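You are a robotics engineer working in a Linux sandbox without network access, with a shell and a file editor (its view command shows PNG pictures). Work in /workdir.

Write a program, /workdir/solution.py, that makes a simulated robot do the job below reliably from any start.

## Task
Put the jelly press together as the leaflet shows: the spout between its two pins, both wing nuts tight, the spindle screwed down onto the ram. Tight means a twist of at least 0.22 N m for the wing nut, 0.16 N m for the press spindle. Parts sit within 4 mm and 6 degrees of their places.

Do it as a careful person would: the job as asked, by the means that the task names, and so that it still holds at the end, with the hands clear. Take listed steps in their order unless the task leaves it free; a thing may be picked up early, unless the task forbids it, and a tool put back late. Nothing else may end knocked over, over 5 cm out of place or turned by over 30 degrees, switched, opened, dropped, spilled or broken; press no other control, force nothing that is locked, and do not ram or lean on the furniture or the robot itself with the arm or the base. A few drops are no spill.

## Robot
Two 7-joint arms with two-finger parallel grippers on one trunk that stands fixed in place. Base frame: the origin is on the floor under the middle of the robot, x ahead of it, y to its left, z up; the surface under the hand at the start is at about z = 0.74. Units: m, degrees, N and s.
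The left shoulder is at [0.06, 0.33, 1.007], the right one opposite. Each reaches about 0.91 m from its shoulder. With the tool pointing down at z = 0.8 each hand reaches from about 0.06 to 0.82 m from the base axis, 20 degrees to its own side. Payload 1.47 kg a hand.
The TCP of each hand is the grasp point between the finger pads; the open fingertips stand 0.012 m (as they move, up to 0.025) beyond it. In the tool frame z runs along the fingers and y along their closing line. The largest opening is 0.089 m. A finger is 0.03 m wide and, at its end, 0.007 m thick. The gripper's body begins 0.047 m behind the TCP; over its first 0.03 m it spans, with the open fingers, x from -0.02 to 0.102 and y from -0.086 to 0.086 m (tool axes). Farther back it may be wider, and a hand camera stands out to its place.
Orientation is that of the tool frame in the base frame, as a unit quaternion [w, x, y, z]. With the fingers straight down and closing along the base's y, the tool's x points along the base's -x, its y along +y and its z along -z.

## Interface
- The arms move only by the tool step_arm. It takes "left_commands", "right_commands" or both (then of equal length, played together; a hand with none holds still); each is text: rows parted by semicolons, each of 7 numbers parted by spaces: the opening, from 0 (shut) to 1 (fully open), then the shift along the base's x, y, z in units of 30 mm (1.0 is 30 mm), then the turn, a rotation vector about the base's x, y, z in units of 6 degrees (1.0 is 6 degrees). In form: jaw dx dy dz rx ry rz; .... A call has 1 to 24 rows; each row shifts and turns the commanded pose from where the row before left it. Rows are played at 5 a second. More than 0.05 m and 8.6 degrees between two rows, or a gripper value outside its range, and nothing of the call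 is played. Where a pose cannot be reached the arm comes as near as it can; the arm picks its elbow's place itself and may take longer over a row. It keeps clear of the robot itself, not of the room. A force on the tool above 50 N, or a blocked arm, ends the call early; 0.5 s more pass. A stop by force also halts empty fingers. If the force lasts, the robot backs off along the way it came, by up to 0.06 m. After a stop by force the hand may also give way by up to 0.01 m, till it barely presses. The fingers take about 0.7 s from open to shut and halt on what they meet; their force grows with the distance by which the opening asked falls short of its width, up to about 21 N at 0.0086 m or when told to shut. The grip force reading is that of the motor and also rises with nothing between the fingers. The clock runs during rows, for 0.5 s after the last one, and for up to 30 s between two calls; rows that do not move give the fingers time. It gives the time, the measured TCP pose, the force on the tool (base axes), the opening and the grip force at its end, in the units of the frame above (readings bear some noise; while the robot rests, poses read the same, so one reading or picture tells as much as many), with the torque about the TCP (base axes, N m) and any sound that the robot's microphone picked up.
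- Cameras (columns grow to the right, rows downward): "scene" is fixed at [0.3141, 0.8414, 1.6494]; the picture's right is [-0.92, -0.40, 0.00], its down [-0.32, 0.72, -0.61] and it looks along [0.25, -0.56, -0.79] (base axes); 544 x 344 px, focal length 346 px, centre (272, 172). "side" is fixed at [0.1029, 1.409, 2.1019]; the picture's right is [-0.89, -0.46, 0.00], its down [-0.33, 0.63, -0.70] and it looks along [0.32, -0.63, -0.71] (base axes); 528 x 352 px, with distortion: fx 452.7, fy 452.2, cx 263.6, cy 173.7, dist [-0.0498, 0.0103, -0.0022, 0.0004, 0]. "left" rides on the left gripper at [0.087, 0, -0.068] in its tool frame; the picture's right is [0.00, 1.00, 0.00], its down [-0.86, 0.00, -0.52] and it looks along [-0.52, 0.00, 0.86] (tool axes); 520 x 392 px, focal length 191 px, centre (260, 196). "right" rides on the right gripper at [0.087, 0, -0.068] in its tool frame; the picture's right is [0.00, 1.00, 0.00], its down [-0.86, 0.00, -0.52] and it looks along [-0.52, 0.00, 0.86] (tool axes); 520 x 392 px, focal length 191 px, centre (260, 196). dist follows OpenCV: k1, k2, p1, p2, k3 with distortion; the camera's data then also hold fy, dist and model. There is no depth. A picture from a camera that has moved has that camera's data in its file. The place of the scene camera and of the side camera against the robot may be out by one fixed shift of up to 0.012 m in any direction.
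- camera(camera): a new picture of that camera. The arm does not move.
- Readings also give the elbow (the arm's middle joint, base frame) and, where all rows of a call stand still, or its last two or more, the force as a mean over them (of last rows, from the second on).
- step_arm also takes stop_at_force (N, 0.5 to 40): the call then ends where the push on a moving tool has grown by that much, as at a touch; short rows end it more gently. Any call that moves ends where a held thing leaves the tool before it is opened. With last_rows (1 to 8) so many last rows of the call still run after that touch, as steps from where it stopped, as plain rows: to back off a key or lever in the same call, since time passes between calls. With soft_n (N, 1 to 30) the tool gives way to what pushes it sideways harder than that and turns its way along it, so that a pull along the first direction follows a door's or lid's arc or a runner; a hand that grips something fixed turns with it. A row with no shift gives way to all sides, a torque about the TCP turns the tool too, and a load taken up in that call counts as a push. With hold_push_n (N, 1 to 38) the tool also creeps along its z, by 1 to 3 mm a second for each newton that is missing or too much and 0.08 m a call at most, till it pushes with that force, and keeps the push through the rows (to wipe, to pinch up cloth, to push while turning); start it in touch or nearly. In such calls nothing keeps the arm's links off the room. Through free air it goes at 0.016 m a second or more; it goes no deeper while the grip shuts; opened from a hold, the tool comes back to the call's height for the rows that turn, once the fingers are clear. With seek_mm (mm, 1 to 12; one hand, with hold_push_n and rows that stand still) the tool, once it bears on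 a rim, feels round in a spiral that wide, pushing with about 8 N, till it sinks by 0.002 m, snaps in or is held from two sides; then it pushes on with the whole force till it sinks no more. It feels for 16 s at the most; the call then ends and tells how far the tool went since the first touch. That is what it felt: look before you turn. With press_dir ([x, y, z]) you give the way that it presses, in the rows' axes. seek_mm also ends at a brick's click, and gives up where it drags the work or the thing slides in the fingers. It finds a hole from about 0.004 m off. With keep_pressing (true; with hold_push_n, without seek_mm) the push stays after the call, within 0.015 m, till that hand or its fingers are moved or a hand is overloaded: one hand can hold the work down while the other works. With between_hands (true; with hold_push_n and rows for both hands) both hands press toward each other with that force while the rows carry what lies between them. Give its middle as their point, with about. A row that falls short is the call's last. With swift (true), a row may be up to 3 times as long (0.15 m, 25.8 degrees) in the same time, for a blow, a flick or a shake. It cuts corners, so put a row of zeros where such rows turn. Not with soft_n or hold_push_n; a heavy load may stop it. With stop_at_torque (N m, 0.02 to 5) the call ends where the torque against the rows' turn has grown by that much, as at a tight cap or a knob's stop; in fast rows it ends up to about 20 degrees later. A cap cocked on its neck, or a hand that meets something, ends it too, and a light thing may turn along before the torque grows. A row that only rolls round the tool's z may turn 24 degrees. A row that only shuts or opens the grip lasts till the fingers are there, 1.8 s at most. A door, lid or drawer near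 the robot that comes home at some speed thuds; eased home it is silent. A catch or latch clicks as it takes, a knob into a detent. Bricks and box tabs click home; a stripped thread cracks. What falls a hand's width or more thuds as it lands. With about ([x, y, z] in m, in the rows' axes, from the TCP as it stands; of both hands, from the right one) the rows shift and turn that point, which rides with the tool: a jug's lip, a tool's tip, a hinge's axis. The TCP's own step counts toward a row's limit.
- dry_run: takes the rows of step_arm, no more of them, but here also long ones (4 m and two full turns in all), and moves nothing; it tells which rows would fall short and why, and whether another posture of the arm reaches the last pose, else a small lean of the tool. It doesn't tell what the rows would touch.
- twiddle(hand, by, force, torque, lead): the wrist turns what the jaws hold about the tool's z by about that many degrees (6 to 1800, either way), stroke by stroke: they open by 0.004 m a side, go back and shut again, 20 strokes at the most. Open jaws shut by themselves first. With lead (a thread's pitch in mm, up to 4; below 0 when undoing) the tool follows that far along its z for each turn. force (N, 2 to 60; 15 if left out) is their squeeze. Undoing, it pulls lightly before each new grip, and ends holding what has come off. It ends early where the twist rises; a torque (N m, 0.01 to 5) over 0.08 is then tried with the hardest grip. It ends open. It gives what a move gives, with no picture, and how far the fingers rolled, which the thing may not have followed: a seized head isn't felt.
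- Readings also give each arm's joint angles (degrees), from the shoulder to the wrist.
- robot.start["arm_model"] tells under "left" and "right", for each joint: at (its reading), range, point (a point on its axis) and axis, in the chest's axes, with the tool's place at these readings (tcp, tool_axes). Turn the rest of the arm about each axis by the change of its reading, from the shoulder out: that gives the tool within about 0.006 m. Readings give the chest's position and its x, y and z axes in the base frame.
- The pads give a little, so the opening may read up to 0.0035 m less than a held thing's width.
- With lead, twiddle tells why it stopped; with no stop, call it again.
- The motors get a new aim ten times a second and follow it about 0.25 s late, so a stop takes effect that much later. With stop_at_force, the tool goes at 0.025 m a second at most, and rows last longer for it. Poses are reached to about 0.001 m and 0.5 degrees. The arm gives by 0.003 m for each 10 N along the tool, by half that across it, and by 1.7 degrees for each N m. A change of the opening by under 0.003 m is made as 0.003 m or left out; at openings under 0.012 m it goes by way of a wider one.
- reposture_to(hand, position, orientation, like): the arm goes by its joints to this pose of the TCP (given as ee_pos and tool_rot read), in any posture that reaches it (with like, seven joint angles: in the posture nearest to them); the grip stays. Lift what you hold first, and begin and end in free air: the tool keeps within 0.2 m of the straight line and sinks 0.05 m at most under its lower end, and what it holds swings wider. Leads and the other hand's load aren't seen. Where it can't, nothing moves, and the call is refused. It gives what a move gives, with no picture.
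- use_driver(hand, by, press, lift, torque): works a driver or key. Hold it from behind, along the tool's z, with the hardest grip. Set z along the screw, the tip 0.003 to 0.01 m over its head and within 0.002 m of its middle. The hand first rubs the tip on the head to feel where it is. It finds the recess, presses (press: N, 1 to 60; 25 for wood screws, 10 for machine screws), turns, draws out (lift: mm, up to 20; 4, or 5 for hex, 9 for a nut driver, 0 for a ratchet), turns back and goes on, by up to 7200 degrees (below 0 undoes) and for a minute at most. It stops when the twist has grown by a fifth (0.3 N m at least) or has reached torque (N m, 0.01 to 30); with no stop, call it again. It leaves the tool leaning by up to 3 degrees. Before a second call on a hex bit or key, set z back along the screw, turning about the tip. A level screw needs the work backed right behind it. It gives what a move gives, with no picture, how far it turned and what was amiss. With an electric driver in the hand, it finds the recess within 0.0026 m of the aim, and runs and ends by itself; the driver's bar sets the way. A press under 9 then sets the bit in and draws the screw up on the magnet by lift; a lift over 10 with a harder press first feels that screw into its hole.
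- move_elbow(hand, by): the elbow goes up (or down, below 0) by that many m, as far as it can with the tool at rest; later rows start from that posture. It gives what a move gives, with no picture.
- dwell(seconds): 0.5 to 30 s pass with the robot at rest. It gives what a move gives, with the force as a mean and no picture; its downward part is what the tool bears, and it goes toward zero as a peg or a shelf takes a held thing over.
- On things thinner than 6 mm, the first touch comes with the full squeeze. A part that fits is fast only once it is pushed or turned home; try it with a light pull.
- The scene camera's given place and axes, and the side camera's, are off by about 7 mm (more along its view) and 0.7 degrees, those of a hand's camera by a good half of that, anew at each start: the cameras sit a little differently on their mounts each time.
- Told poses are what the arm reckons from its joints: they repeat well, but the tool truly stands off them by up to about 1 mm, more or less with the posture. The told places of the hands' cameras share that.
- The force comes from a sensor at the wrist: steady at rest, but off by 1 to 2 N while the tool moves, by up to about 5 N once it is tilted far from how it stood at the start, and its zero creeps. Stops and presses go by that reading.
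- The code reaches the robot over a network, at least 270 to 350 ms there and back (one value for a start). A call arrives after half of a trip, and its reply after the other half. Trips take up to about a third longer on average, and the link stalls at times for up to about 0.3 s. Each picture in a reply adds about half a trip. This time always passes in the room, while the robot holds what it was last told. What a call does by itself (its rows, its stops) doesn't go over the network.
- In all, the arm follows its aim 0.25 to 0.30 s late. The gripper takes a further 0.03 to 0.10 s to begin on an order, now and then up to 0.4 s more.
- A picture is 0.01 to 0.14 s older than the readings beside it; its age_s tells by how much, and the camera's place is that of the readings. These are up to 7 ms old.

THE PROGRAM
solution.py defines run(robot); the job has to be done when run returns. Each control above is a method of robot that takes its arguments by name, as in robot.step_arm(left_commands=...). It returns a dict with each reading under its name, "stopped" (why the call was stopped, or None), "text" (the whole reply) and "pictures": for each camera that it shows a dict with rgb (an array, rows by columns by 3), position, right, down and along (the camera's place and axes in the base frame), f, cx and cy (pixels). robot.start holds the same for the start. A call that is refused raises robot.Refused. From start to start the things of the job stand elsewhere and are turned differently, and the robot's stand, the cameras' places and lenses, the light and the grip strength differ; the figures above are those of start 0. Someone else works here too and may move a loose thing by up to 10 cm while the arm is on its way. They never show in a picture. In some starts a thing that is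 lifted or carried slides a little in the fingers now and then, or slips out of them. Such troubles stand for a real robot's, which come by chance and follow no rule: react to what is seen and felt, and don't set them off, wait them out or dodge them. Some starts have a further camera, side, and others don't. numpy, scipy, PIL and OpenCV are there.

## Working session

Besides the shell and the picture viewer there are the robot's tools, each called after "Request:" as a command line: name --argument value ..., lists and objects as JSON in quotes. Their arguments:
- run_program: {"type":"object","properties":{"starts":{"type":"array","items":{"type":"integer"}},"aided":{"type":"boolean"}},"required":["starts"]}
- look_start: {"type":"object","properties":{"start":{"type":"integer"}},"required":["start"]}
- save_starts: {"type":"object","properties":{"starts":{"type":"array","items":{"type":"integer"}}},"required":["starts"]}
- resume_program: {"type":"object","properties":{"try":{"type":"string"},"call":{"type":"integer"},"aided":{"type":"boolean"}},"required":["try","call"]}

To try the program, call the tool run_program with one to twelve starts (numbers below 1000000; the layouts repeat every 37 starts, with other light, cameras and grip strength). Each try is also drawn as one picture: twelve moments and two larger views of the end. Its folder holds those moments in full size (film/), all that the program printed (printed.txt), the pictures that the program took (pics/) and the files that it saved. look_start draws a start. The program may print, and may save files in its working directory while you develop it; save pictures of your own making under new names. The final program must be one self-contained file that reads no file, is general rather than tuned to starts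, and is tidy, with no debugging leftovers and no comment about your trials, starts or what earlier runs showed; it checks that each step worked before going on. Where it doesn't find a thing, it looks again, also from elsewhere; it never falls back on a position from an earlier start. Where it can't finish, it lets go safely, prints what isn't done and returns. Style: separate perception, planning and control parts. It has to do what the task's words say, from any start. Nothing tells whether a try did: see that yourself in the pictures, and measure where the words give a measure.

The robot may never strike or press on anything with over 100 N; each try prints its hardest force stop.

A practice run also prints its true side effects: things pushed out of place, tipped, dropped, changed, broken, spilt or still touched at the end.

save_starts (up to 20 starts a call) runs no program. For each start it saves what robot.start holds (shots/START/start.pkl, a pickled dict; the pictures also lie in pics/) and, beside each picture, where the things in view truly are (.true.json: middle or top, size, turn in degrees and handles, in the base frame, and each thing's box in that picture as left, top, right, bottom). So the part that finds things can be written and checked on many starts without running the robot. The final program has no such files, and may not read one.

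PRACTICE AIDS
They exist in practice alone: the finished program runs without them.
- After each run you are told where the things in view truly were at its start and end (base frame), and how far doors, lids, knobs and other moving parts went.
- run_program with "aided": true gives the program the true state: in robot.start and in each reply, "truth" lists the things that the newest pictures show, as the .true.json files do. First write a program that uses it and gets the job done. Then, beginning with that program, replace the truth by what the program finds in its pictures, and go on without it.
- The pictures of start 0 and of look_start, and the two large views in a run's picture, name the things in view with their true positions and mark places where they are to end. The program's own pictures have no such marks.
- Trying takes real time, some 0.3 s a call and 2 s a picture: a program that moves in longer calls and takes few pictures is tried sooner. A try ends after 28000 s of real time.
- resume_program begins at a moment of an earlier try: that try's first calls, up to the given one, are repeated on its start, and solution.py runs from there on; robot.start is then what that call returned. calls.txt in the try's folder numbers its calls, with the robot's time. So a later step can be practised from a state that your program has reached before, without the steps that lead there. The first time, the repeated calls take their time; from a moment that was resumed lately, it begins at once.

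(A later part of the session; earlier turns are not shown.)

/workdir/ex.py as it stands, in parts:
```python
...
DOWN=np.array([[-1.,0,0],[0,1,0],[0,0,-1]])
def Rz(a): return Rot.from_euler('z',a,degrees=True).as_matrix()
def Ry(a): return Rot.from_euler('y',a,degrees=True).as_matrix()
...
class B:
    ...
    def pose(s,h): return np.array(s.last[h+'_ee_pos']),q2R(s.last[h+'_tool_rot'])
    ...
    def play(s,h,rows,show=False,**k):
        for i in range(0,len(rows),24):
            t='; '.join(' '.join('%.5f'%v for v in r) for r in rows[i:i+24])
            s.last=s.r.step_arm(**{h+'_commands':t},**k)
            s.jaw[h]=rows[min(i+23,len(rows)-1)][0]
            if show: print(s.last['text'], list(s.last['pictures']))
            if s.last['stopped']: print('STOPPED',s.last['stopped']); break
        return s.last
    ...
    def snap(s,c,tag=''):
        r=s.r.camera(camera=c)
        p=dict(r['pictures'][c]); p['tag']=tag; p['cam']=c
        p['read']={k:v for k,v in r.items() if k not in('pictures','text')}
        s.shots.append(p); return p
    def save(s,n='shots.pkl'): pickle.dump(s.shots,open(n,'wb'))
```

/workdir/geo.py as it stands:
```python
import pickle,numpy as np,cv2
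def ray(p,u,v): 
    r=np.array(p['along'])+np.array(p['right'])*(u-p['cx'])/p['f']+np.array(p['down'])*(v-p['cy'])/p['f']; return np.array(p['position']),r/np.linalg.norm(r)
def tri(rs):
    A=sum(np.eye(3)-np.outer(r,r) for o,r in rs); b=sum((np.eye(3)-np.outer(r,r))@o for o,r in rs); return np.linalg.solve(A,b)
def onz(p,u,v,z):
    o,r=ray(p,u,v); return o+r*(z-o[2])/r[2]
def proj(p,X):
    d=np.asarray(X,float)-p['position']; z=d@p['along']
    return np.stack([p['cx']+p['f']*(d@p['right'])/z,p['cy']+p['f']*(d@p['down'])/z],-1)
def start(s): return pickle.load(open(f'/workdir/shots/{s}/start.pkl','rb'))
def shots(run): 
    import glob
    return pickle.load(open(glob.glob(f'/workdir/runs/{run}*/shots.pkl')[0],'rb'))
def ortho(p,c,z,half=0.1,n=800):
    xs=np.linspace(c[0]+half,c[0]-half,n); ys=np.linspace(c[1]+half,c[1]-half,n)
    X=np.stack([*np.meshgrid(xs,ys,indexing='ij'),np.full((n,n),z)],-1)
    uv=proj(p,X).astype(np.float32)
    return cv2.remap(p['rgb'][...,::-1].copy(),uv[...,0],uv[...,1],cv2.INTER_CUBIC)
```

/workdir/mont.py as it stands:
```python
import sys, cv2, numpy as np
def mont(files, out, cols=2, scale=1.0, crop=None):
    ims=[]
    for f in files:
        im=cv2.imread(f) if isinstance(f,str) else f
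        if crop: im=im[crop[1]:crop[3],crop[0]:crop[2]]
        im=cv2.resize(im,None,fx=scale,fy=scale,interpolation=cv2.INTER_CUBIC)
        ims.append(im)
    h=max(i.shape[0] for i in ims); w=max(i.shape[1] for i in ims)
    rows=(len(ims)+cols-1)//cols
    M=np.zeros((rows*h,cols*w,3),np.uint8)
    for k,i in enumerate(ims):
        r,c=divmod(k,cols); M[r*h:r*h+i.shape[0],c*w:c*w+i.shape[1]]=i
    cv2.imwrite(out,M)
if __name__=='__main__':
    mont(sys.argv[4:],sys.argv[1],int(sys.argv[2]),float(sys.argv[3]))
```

Request:
run_program --starts '[33]'

```text
start 33: the program ran to its end; ended at 26 s after 20 calls; force stops 0; side effects: none; picture: runs/005_start33/film.png
truly, at the start (base frame, m): jelly press stand middle [0.572, 0.138, 0.835], turned 91.0 degrees; juice pan middle [0.43, 0.435, 0.75], turned -89.0 degrees; socket ring middle [0.641, 0.422, 0.749], turned -87.0 degrees; oak stave middle [0.429, 0.155, 0.787], turned 58.0 degrees; oak stave middle [0.495, -0.116, 0.755], turned -61.0 degrees; oak stave middle [0.356, 0.04, 0.787], turned 101.0 degrees; oak stave middle [0.371, 0.22, 0.787], turned 104.0 degrees; oak stave middle [0.578, -0.332, 0.787], turned 84.0 degrees; oak stave middle [0.696, -0.246, 0.787], turned -13.0 degrees; oak stave middle [0.276, -0.173, 0.787], turned 3.0 degrees; oak stave middle [0.365, -0.33, 0.787], turned 25.0 degrees; oak stave middle [0.429, 0.062, 0.787], turned 155.0 degrees; basket hoop middle [0.576, -0.091, 0.748], turned -83.0 degrees; wooden ram middle [0.579, 0.652, 0.788], turned -149.0 degrees; press yoke middle [0.308, 0.137, 0.751], turned 89.0 degrees; thick washer middle [0.451, -0.25, 0.758], turned -90.0 degrees
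truly, at the end (base frame, m): jelly press stand middle [0.572, 0.138, 0.835], turned 91.0 degrees; juice pan middle [0.43, 0.435, 0.75], turned -89.0 degrees; socket ring middle [0.641, 0.422, 0.749], turned -87.0 degrees; oak stave middle [0.429, 0.155, 0.787], turned 58.0 degrees; oak stave middle [0.495, -0.116, 0.755], turned -61.0 degrees; oak stave middle [0.356, 0.04, 0.787], turned 101.0 degrees; oak stave middle [0.371, 0.22, 0.787], turned 104.0 degrees; oak stave middle [0.578, -0.332, 0.787], turned 84.0 degrees; oak stave middle [0.696, -0.246, 0.787], turned -13.0 degrees; oak stave middle [0.276, -0.173, 0.787], turned 3.0 degrees; oak stave middle [0.365, -0.33, 0.787], turned 25.0 degrees; oak stave middle [0.429, 0.062, 0.787], turned 155.0 degrees; basket hoop middle [0.576, -0.091, 0.748], turned -83.0 degrees; wooden ram middle [0.579, 0.652, 0.788], turned -149.0 degrees; press yoke middle [0.308, 0.137, 0.751], turned 89.0 degrees; thick washer middle [0.451, -0.25, 0.758], turned -90.0 degrees
left go [0.705  0.25   1.0659] err mm [-0.1 -1.5  0.7] deg [ 0.   -0.04  0.  ] q [23.3, 19.5, -18.9, 83.3, 4.7, 58.2, -175.3] t 3.2
left go [0.825  0.24   0.9659] err mm [0.2 1.7 0.7] deg [ 0.02 -0.04 -0.11] q [11.8, 53.0, -10.6, 45.2, 6.9, 62.3, -175.3] t 5.7
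left go [0.825  0.14   0.9659] err mm [-2.7 22.8 -1.7] deg [ 0.   -0.04  0.  ] q [16.6, 61.0, -10.2, 31.1, 4.7, 68.7, -167.8] t 8.6
left go [0.825  0.04   0.9659] err mm [ -3.8 110.6  -2.3] deg [ 0.   -0.04  0.  ] q [16.5, 66.0, -9.2, 21.9, 3.7, 72.8, -166.4] t 10.4
left go [0.8025 0.02   0.8981] err mm [ 17.3 126.9  63.6] deg [  0.12 -10.04  -0.1 ] q [16.8, 66.2, -9.3, 21.6, 3.7, 73.0, -166.0] t 12.0
left go [0.8025 0.12   0.8981] err mm [15.1 24.8 57.9] deg [-0.34 -9.11 -0.03] q [16.8, 66.5, -8.9, 21.7, 4.0, 73.3, -165.9] t 13.7
left go [0.8025 0.22   0.8981] err mm [-0.4 -0.2  0.2] deg [-0.1  -0.21 -0.12] q [10.1, 61.3, -3.5, 37.2, 1.7, 71.4, -171.8] t 15.9
left go [0.8025 0.13   0.8981] err mm [-2.4 56.7 -0.6] deg [0.46 0.02 0.04] q [12.3, 68.3, -2.6, 24.3, 0.0, 77.6, -168.6] t 17.7
left go [0.7975 0.13   0.8531] err mm [-2.6  0.5  0.6] deg [-0.1  -0.33 -0.12] q [16.5, 72.2, -2.4, 24.5, -0.4, 73.4, -164.0] t 19.6
left go [0.7975 0.07   0.8531] err mm [-2.3 60.8  0.9] deg [-0.1  -0.33 -0.12] q [16.5, 72.5, -2.4, 23.9, -0.4, 73.6, -164.1] t 21.3
left go [0.7975 0.13   0.8531] err mm [-2.3  0.7  0.8] deg [-0.22 -0.33 -0.13] q [16.5, 72.5, -2.4, 23.9, -0.4, 73.6, -164.1] t 22.9
left go [0.7175 0.13   1.0481] err mm [-0.3  0.3 -3.2] deg [-0.24  0.13  0.09] q [18.1, 40.1, -0.4, 49.8, -2.5, 80.7, -162.0] t 25.7
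```

View /workdir/v/a.png

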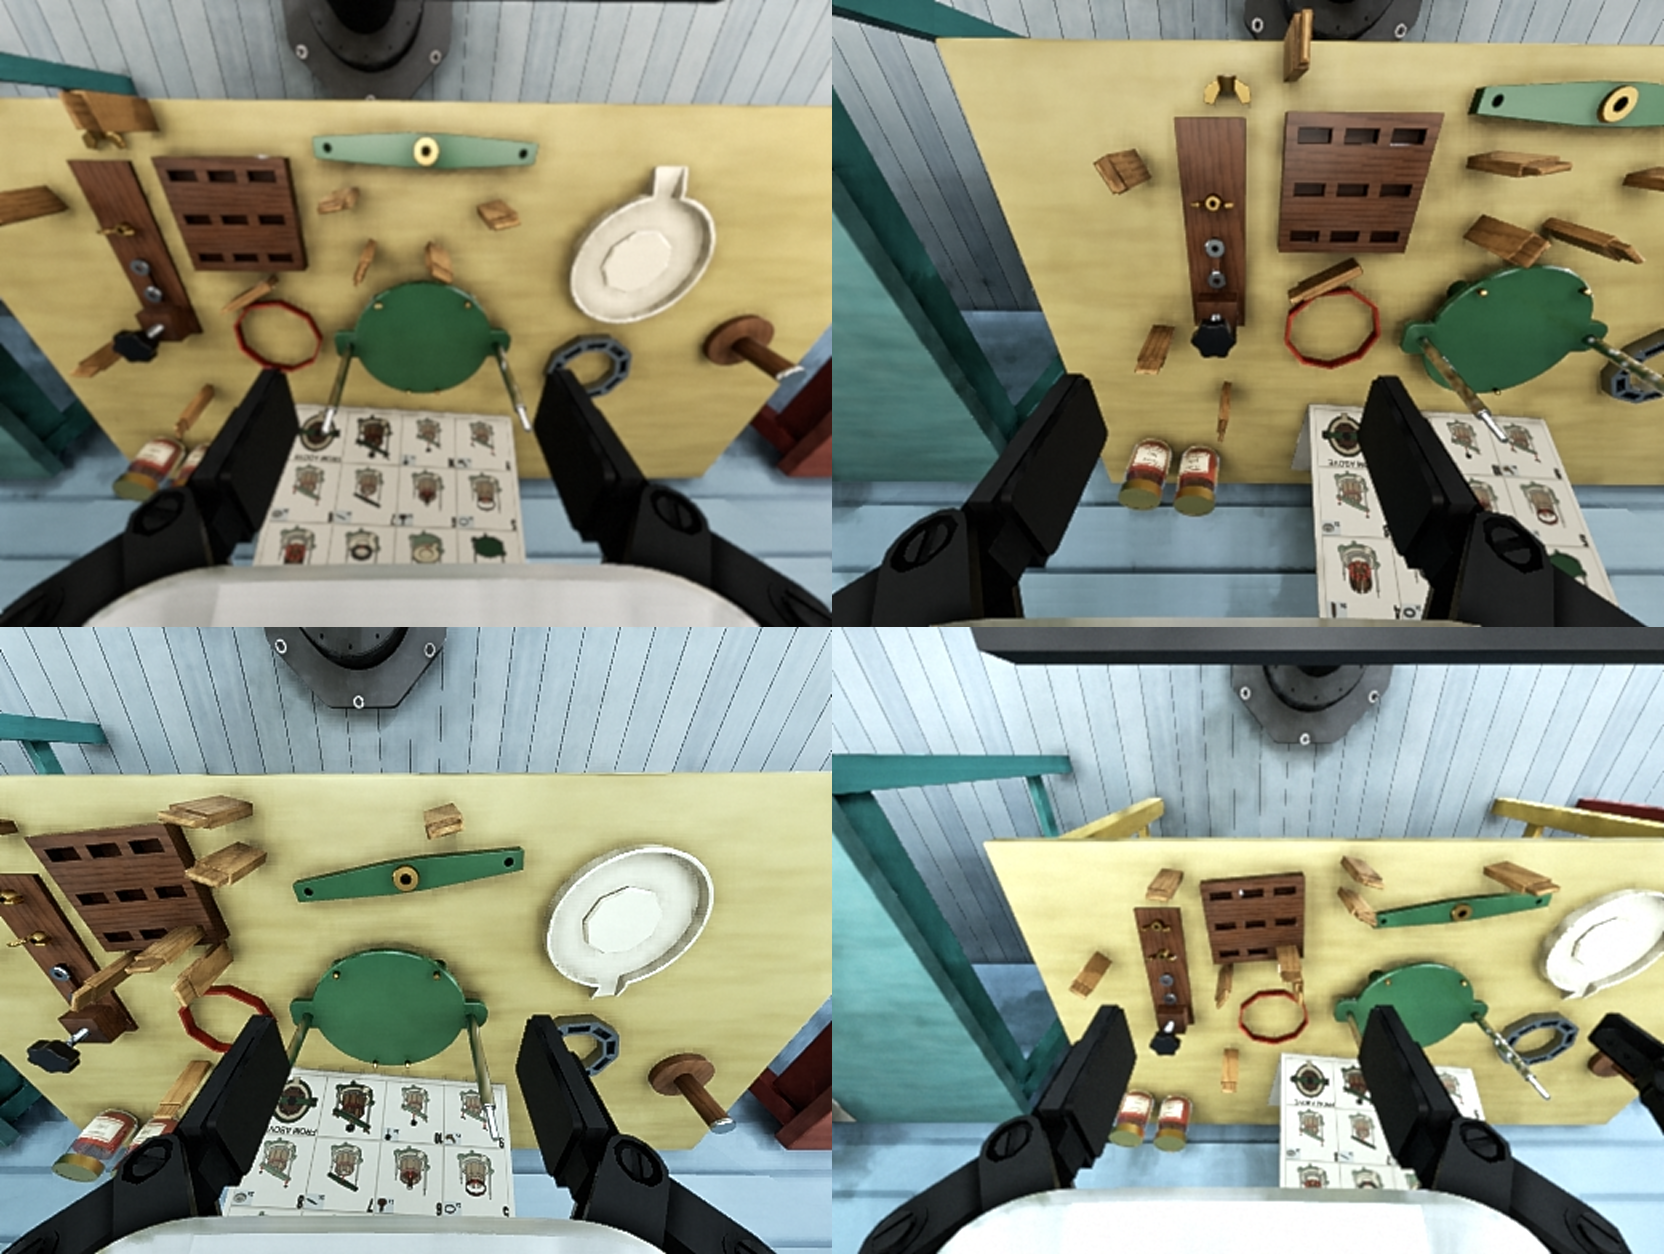

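```bash
cd /workdir && python3 - <<'EOF'
from geo import *
from mont import mont
S=shots('005')
mont([S[i]['rgb'][::-1,::-1,::-1].copy() for i in (0,1,5,6)],'v/a.png',2,1.9)
EOF
```

```text
(no output)
```

View /workdir/v/a.png

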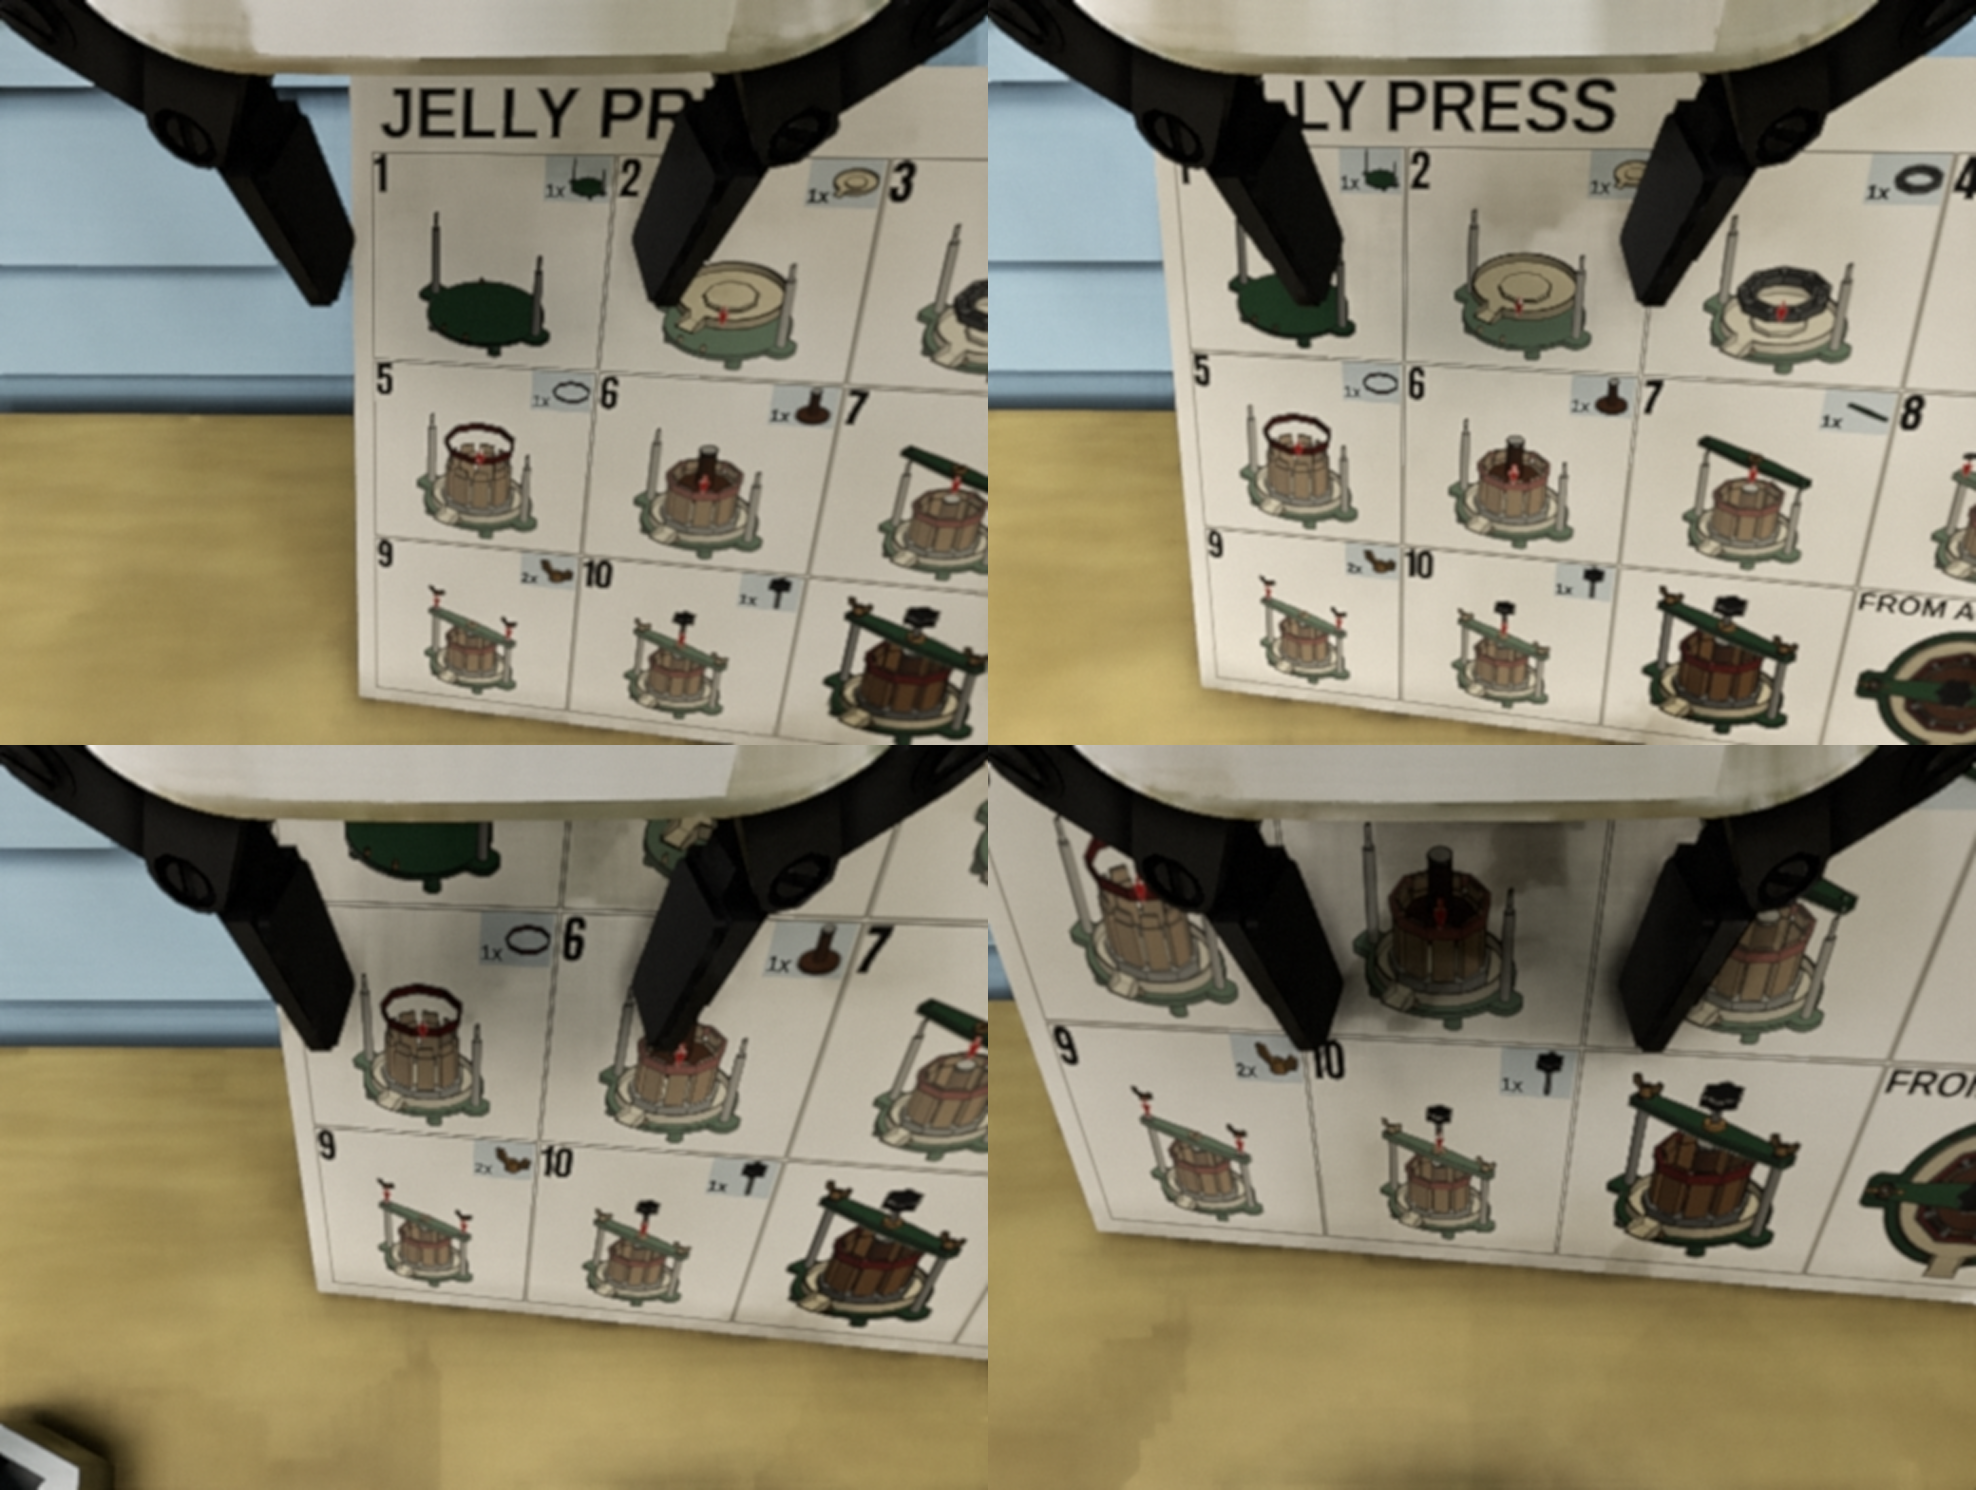

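```bash
cd /workdir && cat > kin.py <<'EOF'
class Kin:
    def __init__(s,m,chest=(0,0,1.0071)):
        s.q0=np.radians(m['at']); s.P=np.array(m['point'])+chest; s.W=np.array(m['axis']); s.W/=np.linalg.norm(s.W,axis=1)[:,None]
        s.t0=np.array(m['tcp'])+chest; s.R0=np.array(m['tool_axes']).T; s.lim=np.radians(m['range'])
    def fk(s,q):
        R=np.eye(3); t=np.zeros(3); ps=[];ws=[]
        for p,w,d in zip(s.P,s.W,q-s.q0):
            ps.append(R@p+t); ws.append(R@w)
            r=cv2.Rodrigues(w*d)[0]; t=t+R@(p-r@p); R=R@r
        tcp=R@s.t0+t; ps=np.array(ps); ws=np.array(ws)
        return tcp,R@s.R0,np.vstack([np.cross(ws,tcp-ps).T,ws.T]),ps
    def ik(s,q,p,R,n=30):
        for _ in range(n):
            t,r,J,_=s.fk(q)
            e=np.r_[p-t,cv2.Rodrigues(R@r.T)[0].ravel()]
            if np.linalg.norm(e)<1e-4: break
            d=J.T@np.linalg.solve(J@J.T+1e-4*np.eye(6),e)
            q=np.clip(q+d*min(1,0.3/np.abs(d).max()),s.lim[:,0],s.lim[:,1])
        return q,np.linalg.norm(e)
EOF
cat > ex2.py <<'EOF'
import cv2
def tool(yaw,pitch=0,lean=0,lean_dir=0):
    # yaw: azimuth of the camera's forward direction; pitch>0 looks more ahead
    a=np.radians(lean_dir)
    L=Rot.from_rotvec(np.radians(lean)*np.array([np.sin(a),-np.cos(a),0])).as_matrix()
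    return L@Rz(yaw)@Ry(-pitch)@DOWN
def split(R):
    z=R[:,2]; ax=np.cross([0,0,-1],z); n=np.linalg.norm(ax)
    sw=ax/n*np.arctan2(n,-z[2]) if n>1e-9 else np.zeros(3)
    U=Rot.from_rotvec(-sw).as_matrix()@R
    return sw,np.arctan2(-U[1,0],-U[0,0])
class B2(B):
    def __init__(s,robot):
        super().__init__(robot); s.k={h:Kin(robot.start['arm_model'][h]) for h in('left','right')}
    def q(s,h): return np.radians(s.last[h+'_joint angles'])
    def path(s,h,p,R,step=0.045,ang=8.0):
        p0,R0=s.pose(h); sw0,y0=split(R0); sw1,y1=split(R); best=None
        d=(y1-y0+np.pi)%(2*np.pi)-np.pi
        for dy in (d,d-np.sign(d)*2*np.pi):
            n=int(max(1,np.ceil(np.linalg.norm(p-p0)/step),np.ceil(np.degrees(np.hypot(abs(dy),np.linalg.norm(sw1-sw0)))*1.1/ang)))
            P=[(p0+(p-p0)*t,Rot.from_rotvec(sw0+(sw1-sw0)*t).as_matrix()@Rz(np.degrees(y0+dy*t))@DOWN) for t in np.linspace(0,1,n+1)]
            q=s.q(h); worst=0
            for a,b in P[1:]:
                q,e=s.k[h].ik(q,a,b); worst=max(worst,e)
            c=worst*1000+max(0,abs(np.degrees(q[6]))-172)+n*0.001
            if best is None or c<best[0]: best=(c,P,q)
        return best
    def go(s,h,p,R,show=False,step=0.045,ang=8.0,jaw=None,force=False,**k):
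        p=np.array(p,float)
        c,P,q=s.path(h,p,R,step,ang)
        if c>3 and not force: print('SKIP',h,p,round(c,1),np.degrees(q).round()); return False
        j=s.jaw[h] if jaw is None else jaw
        rows=[[j,*((b[0]-a[0])/0.03),*(Rot.from_matrix(b[1]@a[1].T).as_rotvec(degrees=True)/6)] for a,b in zip(P,P[1:])]
        s.play(h,rows,show,**k)
        p1,R1=s.pose(h)
        print(h,np.round(p,3),'err',np.round((p1-p)*1e3,1),np.round(Rot.from_matrix(R1@R.T).as_rotvec(degrees=True),1),'q',s.last[h+'_joint angles'],'pred',np.degrees(q).round().astype(int),'t',s.last['clock'])
        return True
    def view(s,h,c,dist,R,via=None):
        al=R@np.array([-0.517,0,0.856]); p=np.array(c)-al*dist-R@np.array([0.087,0,-0.068])
        if via:
            p0,R0=s.pose(h)
            if p0[2]<via-0.005: s.go(h,[p0[0],p0[1],via],R0)
            if p[2]<via and not s.go(h,[p[0],p[1],via],R): return
        if s.go(h,p,R): s.snap(h,str(np.round(c,3)))
EOF
cat > sol_a.py <<'EOF'
def run(robot):
    b=B2(robot); h='left'
    r=robot.dry_run(left_commands='1 10 0 0 0 0 0; 1 5 0 0 0 0 0;1 0 0 0 0 0 -20'); print(r)
    r=robot.dry_run(left_commands='1 0 0 0 0 0 -20'); print(r)
    r=robot.dry_run(left_commands='1 0 0 0 0 0 20'); print(r)
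    for c,ds in (([0.43,0.435,0.75],0.19),([0.641,0.422,0.75],0.16)):
        for yaw,pitch in ((-90,-31),(-170,-31),(-170,10),(100,0),(40,0)):
            b.view(h,c,ds,tool(yaw,pitch),via=0.90)
    for yaw,pitch in ((100,0),(100,30),(170,-31)):
        b.view(h,[0.579,0.652,0.79],0.19,tool(yaw,pitch),via=0.92)
    for c,ds in (([0.572,0.138,0.77],0.33),):
        for yaw,pitch in ((180,-31),(-90,0),(-40,0)):
            b.view(h,c,ds,tool(yaw,pitch),via=1.0)
    b.view(h,[0.572,0.138,0.77],0.17,tool(-170,-20),via=1.0)
    b.view(h,[0.308,0.137,0.75],0.24,tool(-170,-31),via=1.0)
    b.go(h,[0.35,0.45,1.05],tool(-90))
    h='right'
    for c,ds in (([0.451,-0.25,0.76],0.16),([0.53,-0.25,0.80],0.16),([0.34,-0.25,0.76],0.15),([0.576,-0.091,0.75],0.17),([0.365,-0.33,0.81],0.17),([0.495,-0.116,0.76],0.15)):
        for yaw,pitch in ((170,-31),(90,10),(-90,10)):
            b.view(h,c,ds,tool(yaw,pitch),via=0.98 if c[1]>-0.2 else 0.9)
    b.save()
EOF
cat ex.py ex2.py kin.py sol_a.py > solution.py
```

```text
(no output)
```

Request:
run_program --starts '[70]'

```text
start 70: the program ran to its end; ended at 266 s after 148 calls; force stops 0; side effects: none; picture: runs/006_start70/film.png
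truly, at the start (base frame, m): jelly press stand middle [0.572, 0.138, 0.835], turned 91.0 degrees; juice pan middle [0.43, 0.435, 0.75], turned -89.0 degrees; socket ring middle [0.641, 0.422, 0.749], turned -87.0 degrees; oak stave middle [0.429, 0.155, 0.787], turned 58.0 degrees; oak stave middle [0.495, -0.116, 0.755], turned -61.0 degrees; oak stave middle [0.356, 0.04, 0.787], turned 101.0 degrees; oak stave middle [0.371, 0.22, 0.787], turned 104.0 degrees; oak stave middle [0.578, -0.332, 0.787], turned 84.0 degrees; oak stave middle [0.696, -0.246, 0.787], turned -13.0 degrees; oak stave middle [0.276, -0.173, 0.787], turned 3.0 degrees; oak stave middle [0.365, -0.33, 0.787], turned 25.0 degrees; oak stave middle [0.429, 0.062, 0.787], turned 155.0 degrees; basket hoop middle [0.576, -0.091, 0.748], turned -83.0 degrees; wooden ram middle [0.579, 0.652, 0.788], turned -149.0 degrees; press yoke middle [0.308, 0.137, 0.751], turned 89.0 degrees; thick washer middle [0.451, -0.25, 0.758], turned -90.0 degrees
truly, at the end (base frame, m): jelly press stand middle [0.572, 0.138, 0.835], turned 91.0 degrees; juice pan middle [0.43, 0.435, 0.75], turned -89.0 degrees; socket ring middle [0.641, 0.422, 0.749], turned -87.0 degrees; oak stave middle [0.429, 0.155, 0.787], turned 58.0 degrees; oak stave middle [0.495, -0.116, 0.755], turned -61.0 degrees; oak stave middle [0.356, 0.04, 0.787], turned 101.0 degrees; oak stave middle [0.371, 0.22, 0.787], turned 104.0 degrees; oak stave middle [0.578, -0.332, 0.787], turned 84.0 degrees; oak stave middle [0.696, -0.246, 0.787], turned -13.0 degrees; oak stave middle [0.276, -0.173, 0.787], turned 3.0 degrees; oak stave middle [0.365, -0.33, 0.787], turned 25.0 degrees; oak stave middle [0.429, 0.062, 0.787],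 turned 155.0 degrees; basket hoop middle [0.576, -0.091, 0.748], turned -83.0 degrees; wooden ram middle [0.579, 0.652, 0.788], turned -149.0 degrees; press yoke middle [0.308, 0.137, 0.751], turned 89.0 degrees; thick washer middle [0.451, -0.25, 0.758], turned -90.0 degrees
, -45.9] pred [  4  37  32  94 -31  63 -43] t 220.3
right [ 0.584 -0.056  0.9  ] err [-0.1 -1.2  0.9] [-1.  -0.2 -0. ] q [-0.4, 31.1, 36.9, 92.4, -25.0, 63.9, -47.0] pred [ -1  31  38  93 -25  63 -47] t 222.0
SKIP right [ 0.3264321  -0.32319944  0.9       ] 120.6 [ -3. -78.  25. 181.  23.  41.   5.]
right [ 0.365 -0.344  0.9  ] err [-1.1  0.2  0.3] [-0.  -0.1 -0.1] q [-29.4, -28.5, 19.8, 153.5, 22.8, 57.7, 65.2] pred [-30 -28  20 153  23  58  65] t 228.9
right [ 0.365 -0.344  0.886] err [-0.2 -0.1  0.1] [ 0.1 -0.   0. ] q [-29.2, -26.6, 20.3, 154.6, 23.1, 54.8, 64.7] pred [-29 -27  20 155  23  55  65] t 230.1
right [ 0.365 -0.344  0.9  ] err [0.  0.3 0.2] [-0.1 -0.1 -0. ] q [-29.3, -28.3, 19.8, 153.4, 22.6, 57.6, 65.2] pred [-29 -28  20 153  23  58  65] t 231.6
right [ 0.365 -0.316  0.9  ] err [-0.3 -0.9  0. ] [-0.3  0.3  0.1] q [4.1, -26.7, 4.7, 153.9, -9.8, 54.8, -76.1] pred [  4 -27   5 154  -9  54 -76] t 238.4
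right [ 0.365 -0.316  0.886] err [ 0.2 -0.3 -0.6] [ 0.  -0.1  0. ] q [3.9, -25.2, 4.7, 155.5, -10.1, 51.4, -75.4] pred [  4 -25   5 155 -10  52 -75] t 239.6
right [ 0.365 -0.316  0.98 ] err [-0.1 -0.3  0.4] [ 0.3 -0.1  0. ] q [3.3, -32.7, 5.2, 144.6, -7.3, 69.3, -79.8] pred [  5 -32   4 144  -8  69 -79] t 241.5
right [ 0.456 -0.109  0.98 ] err [0.5 0.4 0.7] [ 0.1  0.4 -0.2] q [-21.4, -29.5, 55.0, 141.4, 5.0, 33.7, 41.3] pred [-21 -30  55 142   5  33  41] t 245.5
right [ 0.456 -0.109  0.807] err [-0.2 -1.  -0. ] [-0.1 -0.1  0.2] q [-70.3, -25.9, 108.1, 150.2, -5.8, 1.8, 59.5] pred [-71 -26 108 150  -7   2  61] t 247.3
right [ 0.456 -0.11   0.98 ] err [ 0.1  0.7 -0.4] [-0.  -0.4 -0. ] q [-20.0, -29.3, 53.9, 142.2, 3.2, 32.6, 42.5] pred [-18 -28  51 142   0  33  45] t 249.4
right [ 0.495 -0.117  0.98 ] err [ 0.2 -0.3  0.3] [ 0.1 -0.2 -0.3] q [-37.7, -1.5, 59.3, 116.9, 12.2, 60.4, 106.2] pred [-41  -1  63 117  12  61 106] t 252.9
right [ 0.495 -0.117  0.821] err [-0.6  0.3 -0.3] [0.1 0.3 0.4] q [-27.8, 21.0, 51.4, 128.1, -11.7, 35.6, 120.3] pred [-28  21  51 128 -12  35 121] t 254.7
right [ 0.494 -0.117  0.98 ] err [ 0.3 -0.2 -0.8] [-0.  -0.3 -0.1] q [-37.9, -1.0, 59.7, 116.8, 11.8, 60.5, 106.2] pred [-43  -1  65 116  12  61 106] t 256.9
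right [ 0.495 -0.115  0.98 ] err [ 0.4 -0.3  0.1] [ 0.2 -0.1  0.1] q [-37.3, 21.1, 77.2, 105.4, -28.9, 78.3, -41.7] pred [-35  18  73 106 -26  77 -44] t 263.7
right [ 0.495 -0.115  0.821] err [-0.5  1.   0.5] [ 0.   0.1 -0.1] q [-25.8, 34.5, 61.8, 116.2, -44.9, 61.5, -29.5] pred [-26  34  61 116 -45  61 -30] t 265.5
```

```bash
cd /workdir; head -c 9000 runs/006*/printed.txt
```

```text
{'stopped': None, 'text': 'left hand would fall short: row 1, 2, 3 (row 1: the arm is stretched; short by 0.01 m and 0.0 degrees; no clear posture reaches the last pose from here)', 'left hand would fall short': 'row 1, 2, 3 (row 1: the arm is stretched; short by 0.01 m and 0.0 degrees; no clear posture reaches the last pose from here)', 'pictures': {}}
{'stopped': None, 'text': 'left hand would fall short: row 1 (row 1: joint 7 at its end (1 is at the shoulder); short by 0.0 m and 37.0 degrees; another posture of the arm reaches the last pose)', 'left hand would fall short': 'row 1 (row 1: joint 7 at its end (1 is at the shoulder); short by 0.0 m and 37.0 degrees; another posture of the arm reaches the last pose)', 'pictures': {}}
{'stopped': None, 'text': 'every row is in reach', 'every row is in reach': '', 'pictures': {}}
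left [0.43  0.396 0.9  ] err [-0.8  1.6 -1.1] [-0.1 -0.3  0. ] q [-4.3, -10.6, 9.2, 143.3, -36.1, 55.6, 117.8] pred [ -2 -10   7 143 -36  56 118] t 10.2
left [0.43  0.396 0.837] err [-0.6  0.1 -0.2] [0.2 0.2 0. ] q [-5.4, -1.6, 9.5, 145.1, -43.4, 48.2, 127.0] pred [ -6  -2  10 145 -43  48 127] t 11.6
left [0.429 0.396 0.9  ] err [0.1 0.  0.1] [-0.2 -0.1 -0.1] q [-4.3, -10.4, 9.5, 142.9, -35.9, 56.2, 117.7] pred [ -4 -10  10 143 -36  56 118] t 13.3
left [0.391 0.428 0.9  ] err [ 0.7 -0.1  0.2] [-0.1 -0.3  0.2] q [3.8, -39.8, -34.3, 171.9, -44.1, 16.1, 20.6] pred [  4 -40 -34 172 -43  16  19] t 16.9
left [0.391 0.428 0.837] err [-0.2  0.3 -0. ] [0.2 0.4 0.1] q [-16.9, -15.5, -18.7, 172.6, -53.8, -9.8, 29.1] pred [-18 -15 -18 173 -53 -11  28] t 18.7
left [0.391 0.428 0.9  ] err [-0.4 -0.2  0.1] [0. 0. 0.] q [6.5, -41.1, -37.2, 171.2, -47.7, 18.8, 22.8] pred [  9 -42 -40 171 -51  20  25] t 20.4
left [0.457 0.44  0.9  ] err [0.2 0.3 1. ] [-0.  -0.1  0. ] q [38.5, 2.0, -53.9, 125.4, 0.8, 63.3, -6.0] pred [ 42   2 -58 125   1  63  -6] t 22.6
left [0.457 0.44  0.841] err [-0.3  0.7 -1.2] [ 0.1 -0.1  0. ] q [35.4, 11.0, -51.5, 129.4, 9.3, 53.9, -12.5] pred [ 37  11 -53 129  10  54 -13] t 24.1
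left [0.457 0.44  0.9  ] err [ 0.3 -0.8  0.8] [ 0.  -0.2 -0.1] q [37.4, 1.6, -52.8, 125.7, 0.4, 63.0, -5.7] pred [ 39   2 -54 126   1  63  -6] t 25.9
left [0.432 0.424 0.9  ] err [-0.3  0.1 -0.8] [ 0.3  0.2 -0.2] q [42.8, -19.6, -55.0, 140.1, -20.5, 53.3, -78.0] pred [ 42 -19 -54 140 -20  53 -79] t 29.4
left [0.432 0.424 0.845] err [0.6 0.8 0.5] [-0.2 -0.   0.2] q [47.7, -10.1, -62.4, 144.3, -13.4, 41.2, -84.0] pred [ 48 -10 -63 144 -14  41 -84] t 30.8
left [0.433 0.425 0.9  ] err [-0.6 -0.3 -0.1] [ 0.  -0.2 -0.1] q [43.5, -20.4, -55.8, 140.2, -20.9, 53.2, -77.7] pred [ 43 -20 -56 140 -20  53 -78] t 32.6
left [0.421 0.428 0.9  ] err [ 0.  -0.3 -0.4] [-0.1 -0.1 -0.3] q [52.5, -30.8, -64.0, 140.9, -32.6, 58.1, -129.5] pred [  52  -31  -64  141  -32   58 -129] t 35.3
left [0.421 0.428 0.845] err [0.5 0.3 0.4] [-0.1  0.2  0.3] q [59.9, -23.3, -75.5, 144.6, -31.9, 46.5, -130.7] pred [  60  -24  -75  145  -33   46 -131] t 36.7
left [0.422 0.428 0.9  ] err [ 0.2 -0.1 -0.3] [-0.  -0.3  0. ] q [52.2, -30.0, -63.7, 140.7, -31.8, 57.9, -129.6] pred [  52  -30  -64  141  -32   58 -130] t 38.4
left [0.641 0.383 0.9  ] err [-2.1  0.5 -0.3] [-0.3 -0.2 -0.2] q [57.1, 51.1, -69.4, 96.8, 18.6, 59.8, 78.9] pred [ 56  51 -69  96  18  60  80] t 46.7
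left [0.641 0.383 0.807] err [-0.1 -0.1 -0.6] [0.3 0.1 0. ] q [53.3, 58.2, -61.6, 98.8, 22.7, 50.9, 81.4] pred [ 53  58 -62  99  23  51  81] t 48.4
left [0.641 0.383 0.9  ] err [ 0.4 -0.3  0.2] [-0.  -0.1 -0.2] q [56.8, 51.8, -69.5, 95.8, 18.8, 60.4, 78.9] pred [ 56  51 -69  96  18  60  80] t 50.3
left [0.602 0.415 0.9  ] err [ 0.1 -1.   0.6] [ 0.2 -0.1  0.2] q [36.3, 8.6, -42.9, 134.8, 20.4, 8.3, -13.9] pred [ 37   9 -43 135  22   9 -16] t 53.9
left [0.602 0.415 0.807] err [-0.   0.3  0.2] [0.  0.1 0.1] q [0.9, 21.4, -1.5, 131.6, 51.9, -5.7, -43.2] pred [  1  22  -1 131  57  -6 -48] t 55.5
left [0.602 0.416 0.9  ] err [-0.4  0.6 -0.4] [-0.   0.1  0. ] q [36.5, 8.9, -43.2, 134.6, 21.6, 8.7, -15.1] pred [ 40   9 -46 134  24   9 -17] t 57.6
left [0.649 0.423 0.9  ] err [ 0.6 -0.2  0.8] [-0.  -0.2  0.1] q [16.3, 42.4, -38.8, 74.3, 24.2, 81.7, -12.4] pred [ 16  42 -38  74  24  82 -12] t 59.9
left [0.649 0.423 0.819] err [0.6 0.4 0.1] [-0.1  0.1  0. ] q [15.4, 47.5, -35.6, 79.2, 26.4, 72.3, -13.8] pred [ 16  48 -37  80  27  72 -14] t 61.3
left [0.649 0.424 0.9  ] err [-1.  -0.2 -0.8] [0. 0. 0.] q [16.2, 42.7, -38.9, 74.1, 24.3, 82.1, -12.6] pred [ 15  43 -38  74  24  82 -12] t 63.0
left [0.64  0.426 0.9  ] err [ 0.3 -0.7  0.8] [ 0.1  0.1 -0.3] q [11.1, 28.3, -25.0, 92.7, 13.0, 62.0, -97.8] pred [ 11  28 -26  93  13  62 -98] t 66.5
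left [0.64  0.426 0.819] err [0.5 1.  0.6] [ 0.1  0.2 -0. ] q [9.2, 34.4, -22.3, 97.2, 15.7, 51.7, -99.4] pred [  10   34  -23   98   16   51 -100] t 67.9
left [0.641 0.427 0.9  ] err [-0.8 -0.7 -0.2] [ 0.  -0.2 -0. ] q [11.5, 28.3, -25.7, 93.0, 13.3, 61.8, -97.9] pred [ 10  28 -24  93  13  62 -97] t 69.7
left [0.644 0.425 0.9  ] err [ 1.   0.5 -0.6] [0.  0.3 0.2] q [2.0, 27.9, -13.9, 91.5, 7.3, 61.8, -153.6] pred [   3   28  -16   92    8   61 -154] t 72.4
left [0.644 0.425 0.819] err [-0.4 -0.4  0.2] [-0.4 -0.2 -0.1] q [2.7, 33.5, -14.3, 96.9, 10.7, 50.9, -156.3] pred [   2   33  -13   97    9   51 -155] t 73.7
left [0.644 0.424 0.92 ] err [-0.2 -0.3 -1.1] [-0.  -0.  -0.1] q [2.5, 26.2, -14.6, 90.8, 7.6, 63.9, -154.1] pred [   3   26  -16   91    8   64 -155] t 75.6
left [0.581 0.641 0.92 ] err [-0.2  0.4  0.5] [-0.   0.2  0.3] q [-8.7, 31.9, -29.2, 85.1, 16.2, 67.4, -120.3] pred [  -9   32  -29   85   16   67 -120] t 78.5
left [0.581 0.641 0.885] err [-0.3 -0.3 -0.7] [-0.   0.2  0.2] q [-9.0, 33.8, -28.1, 88.3, 17.1, 62.4, -120.9] pred [  -9   34  -28   88   17   62 -121] t 79.7
left [0.581 0.641 0.92 ] err [-0.2  0.   0.6] [-0.1 -0.1  0. ] q [-9.2, 31.6, -28.4, 85.4, 15.6, 67.1, -119.9] pred [  -9   32  -29   85   16   67 -120] t 81.2
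left [0.589 0.596 0.92 ] err [-0.1  0.3  1. ] [ 0.4  0.  -0.3] q [18.2, 28.9, -42.2, 100.1, -13.8, 53.0, -91.6] pred [ 17  29 -41 100 -14  53 -91] t 83.1
left [0.589 0.596 0.866] err [ 0.7 -0.  -0.1] [-0.3  0.1 -0.2] q [15.8, 33.6, -39.5, 102.4, -12.3, 46.8, -90.0] pred [ 17  34 -40 103 -12  47 -90] t 84.5
left [0.59  0.596 0.92 ] err [ 0.4  0.  -0.8] [0. 0. 0.] q [16.7, 28.9, -40.5, 99.6, -13.9, 53.5, -91.6] pred [ 17  29 -41 100 -13  53 -92] t 86.2
left [0.54  0.659 0.92 ] err [ 0.6 -0.6  1.1] [-0.   0.2 -0.1] q [-9.8, 15.8, -32.9, 114.4, 50.6, 42.9, -85.8] pred [-10  16 -32 115  51  42 -86] t 89.8
left [0.54  0.659 0.877] err [-1.1 -0.6 -1.2] [-0.1 -0.1  0.1] q [-12.0, 20.1, -30.0, 116.0, 58.2, 39.4, -92.9] pred [-12  20 -30 116  58  40 -93] t 91.1
left [0.539 0.658 1.   ] err [0.5 0.1 1. ] [ 0.1 -0.   0.1] q [-8.9, 8.8, -34.5, 110.0, 39.7, 49.3, -75.0] pred [ -8   9 -36 110  40  50 -75] t 93.0
left [0.533 0.138 1.   ] err [-0.9 -0.1 -0.5] [-0.1 -0.2 -0.1] q [-6.3, -12.1, 30.4, 134.1, -13.7, 28.4, 35.5] pred [ -4 -12  29 134 -15  29  36] t 96.6
left [0.533 0.138 0.997] err [0.6 0.2 0.5] [ 0.3  0.3 -0.2] q [-6.4, -11.4, 30.5, 133.6, -14.1, 29.0, 35.5] pred [ -7 -12  31 134 -14  28  36] t 97.7
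left [0.572 0.222 1.   ] err [-0.7  0.7 -0.5] [ 0.1 -0.1  0.4] q [-11.3, 9.8, 25.1, 100.6, -4.4, 70.5, 105.5] pred [-12  10  27 100  -5  71 105] t 102.1
left [0.572 0.222 0.984] err [-0.1 -0.4  0.3] [ 0.  -0.2 -0.2] q [-11.0, 10.4, 25.0, 102.4, -4.7, 68.2, 105.2] pred [-11  11  25 102  -5  68 105] t 103.2
left [0.572 0.221 1.   ] err [ 0.  -0.1 -0.2] [0. 0. 0.] q [-10.9, 10.0, 25.0, 100.3, -4.5, 70.5, 105.0] pred [-11  10  25 100  -4  70 105] t 104.8
left [0.508 0.192 1.   ] err [0.2 0.3 0.1] [-0.3 -0.1  0.2] q [-7.4, -1.5, 24.1, 113.1, 1.0, 68.2, 156.6] pred [ -8  -1  25 113   1  68 157] t 107.2
left [0.508 0.192 0.984] err [ 0.5 -0.3  0.1] [0.1 0.1 0. ] q [-7.1, -0.6, 24.3, 114.6, 0.1, 66.1, 157.2] pred [ -7  -1  24 115   0  66 157] t 108.4
left [0.508 0.191 1.   ] err [-0.5  0.5 -0.2] [-0.  -0.1  0.1] q [-7.1, -1.3, 24.1, 112.9, 0.4, 68.4, 156.9] pred [ -7  -1  24 113   0  68 157] t 110.0
left [0.547 0.134 1.   ] err [-0.7 -1.6  0.1] [ 0.1 -0.3 -0.4] q [0.3, -2.3, 25.4, 119.6, -14.7, 46.7, 44.1] pred [ -1  -2  27 119 -14  47  44] t 114.7
left [0.547 0.134 0.843] err [0.8 0.8 0.2] [0.  0.1 0.4] q [2.8, 13.5, 20.9, 128.3, -36.4, 26.6, 63.9] pred [  2  14  22 128 -37  26  64] t 116.5
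left [0.548 0.134 1.   ] err [-1.3 -0.3 -0.6] [-0.1  0.1 -0.1] q [0.6, -2.0, 24.9, 119.2, -14.5, 47.3, 44.4] pred [ -1  -2  26 119 -15  47  44] t 118.6
left [0.27 0.13 1.  ] err [0.9 1.2 0.5] [ 0.1 -0.4  0.1] q [23.9, -60.5, 33.4, 158.7, 3.3, 58.4, 55.5] pred [ 25 -60  33 159   3  58  56] t 121.1
left [0.27  0.13  0.887] err [ 0.1 -0.7 -0.2] [ 0.3  0.2 -0. ] q [23.6, -50.5, 45.9, 171.4, 7.6, 37.6, 64.5] pred [ 24 -51  46 172   8  37  64] t 122.7
left [0.35 0.45 1.05] err [0.5 0.8 0.3] [-0.2 -0.4  0.2] q [-20.7, -32.6, -1.7, 133.0, -0.5, 79.4, 68.2] pred [-20 -32  -2 133  -1  80  68] t 126.5
right [ 0.412 -0.243  0.9  ] err [ 0.6 -0.  -0.4] [-0.3 -0.2  0. ] q [3.8, -31.2, 13.7, 
```

```bash
cd /workdir && python3 - <<'EOF'
from geo import *
from mont import mont
S=shots('006')
print(len(S),[ (i,s['cam'],s['tag']) for i,s in enumerate(S)])
print({k:v for k,v in S[0].items() if k not in('rgb',)})
g=lambda i:S[i]['rgb'][:340,40:480,::-1][::-1,::-1].copy()
mont([g(i) for i in (0,2,3,5,7,10,11,12,13)],'v/a.png',3,1.45)
mont([g(i) for i in range(14,23)],'v/b.png',3,1.45)
mont([g(i) for i in range(23,len(S))],'v/c.png',4,1.1)
EOF
```

```text
34 [(0, 'left', '[0.43  0.435 0.75 ]'), (1, 'left', '[0.43  0.435 0.75 ]'), (2, 'left', '[0.43  0.435 0.75 ]'), (3, 'left', '[0.43  0.435 0.75 ]'), (4, 'left', '[0.43  0.435 0.75 ]'), (5, 'left', '[0.641 0.422 0.75 ]'), (6, 'left', '[0.641 0.422 0.75 ]'), (7, 'left', '[0.641 0.422 0.75 ]'), (8, 'left', '[0.641 0.422 0.75 ]'), (9, 'left', '[0.641 0.422 0.75 ]'), (10, 'left', '[0.579 0.652 0.79 ]'), (11, 'left', '[0.579 0.652 0.79 ]'), (12, 'left', '[0.579 0.652 0.79 ]'), (13, 'left', '[0.572 0.138 0.77 ]'), (14, 'left', '[0.572 0.138 0.77 ]'), (15, 'left', '[0.572 0.138 0.77 ]'), (16, 'left', '[0.572 0.138 0.77 ]'), (17, 'left', '[0.308 0.137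 0.75 ]'), (18, 'right', '[ 0.451 -0.25   0.76 ]'), (19, 'right', '[ 0.451 -0.25   0.76 ]'), (20, 'right', '[ 0.451 -0.25   0.76 ]'), (21, 'right', '[ 0.53 -0.25  0.8 ]'), (22, 'right', '[ 0.53 -0.25  0.8 ]'), (23, 'right', '[ 0.53 -0.25  0.8 ]'), (24, 'right', '[ 0.34 -0.25  0.76]'), (25, 'right', '[ 0.34 -0.25  0.76]'), (26, 'right', '[ 0.576 -0.091  0.75 ]'), (27, 'right', '[ 0.576 -0.091  0.75 ]'), (28, 'right', '[ 0.576 -0.091  0.75 ]'), (29, 'right', '[ 0.365 -0.33   0.81 ]'), (30, 'right', '[ 0.365 -0.33   0.81 ]'), (31, 'right', '[ 0.495 -0.116  0.76 ]'), (32, 'right', '[ 0.495 -0.116  0.76 ]'), (33, 'right', '[ 0.495 -0.116  0.76 ]')]
{'position': array([0.4293, 0.4356, 0.9395]), 'right': array([ 1.0e+00,  4.0e-04, -1.2e-03]), 'down': array([ 4.0e-04, -1.0e+00,  1.4e-03]), 'along': array([-0.0012, -0.0014, -1.    ]), 'f': 190.9, 'cx': 260.0, 'cy': 196.0, 'age_s': 0.032, 'tag': '[0.43  0.435 0.75 ]', 'cam': 'left', 'read': {'stopped': None, 'taken': ''}}
```

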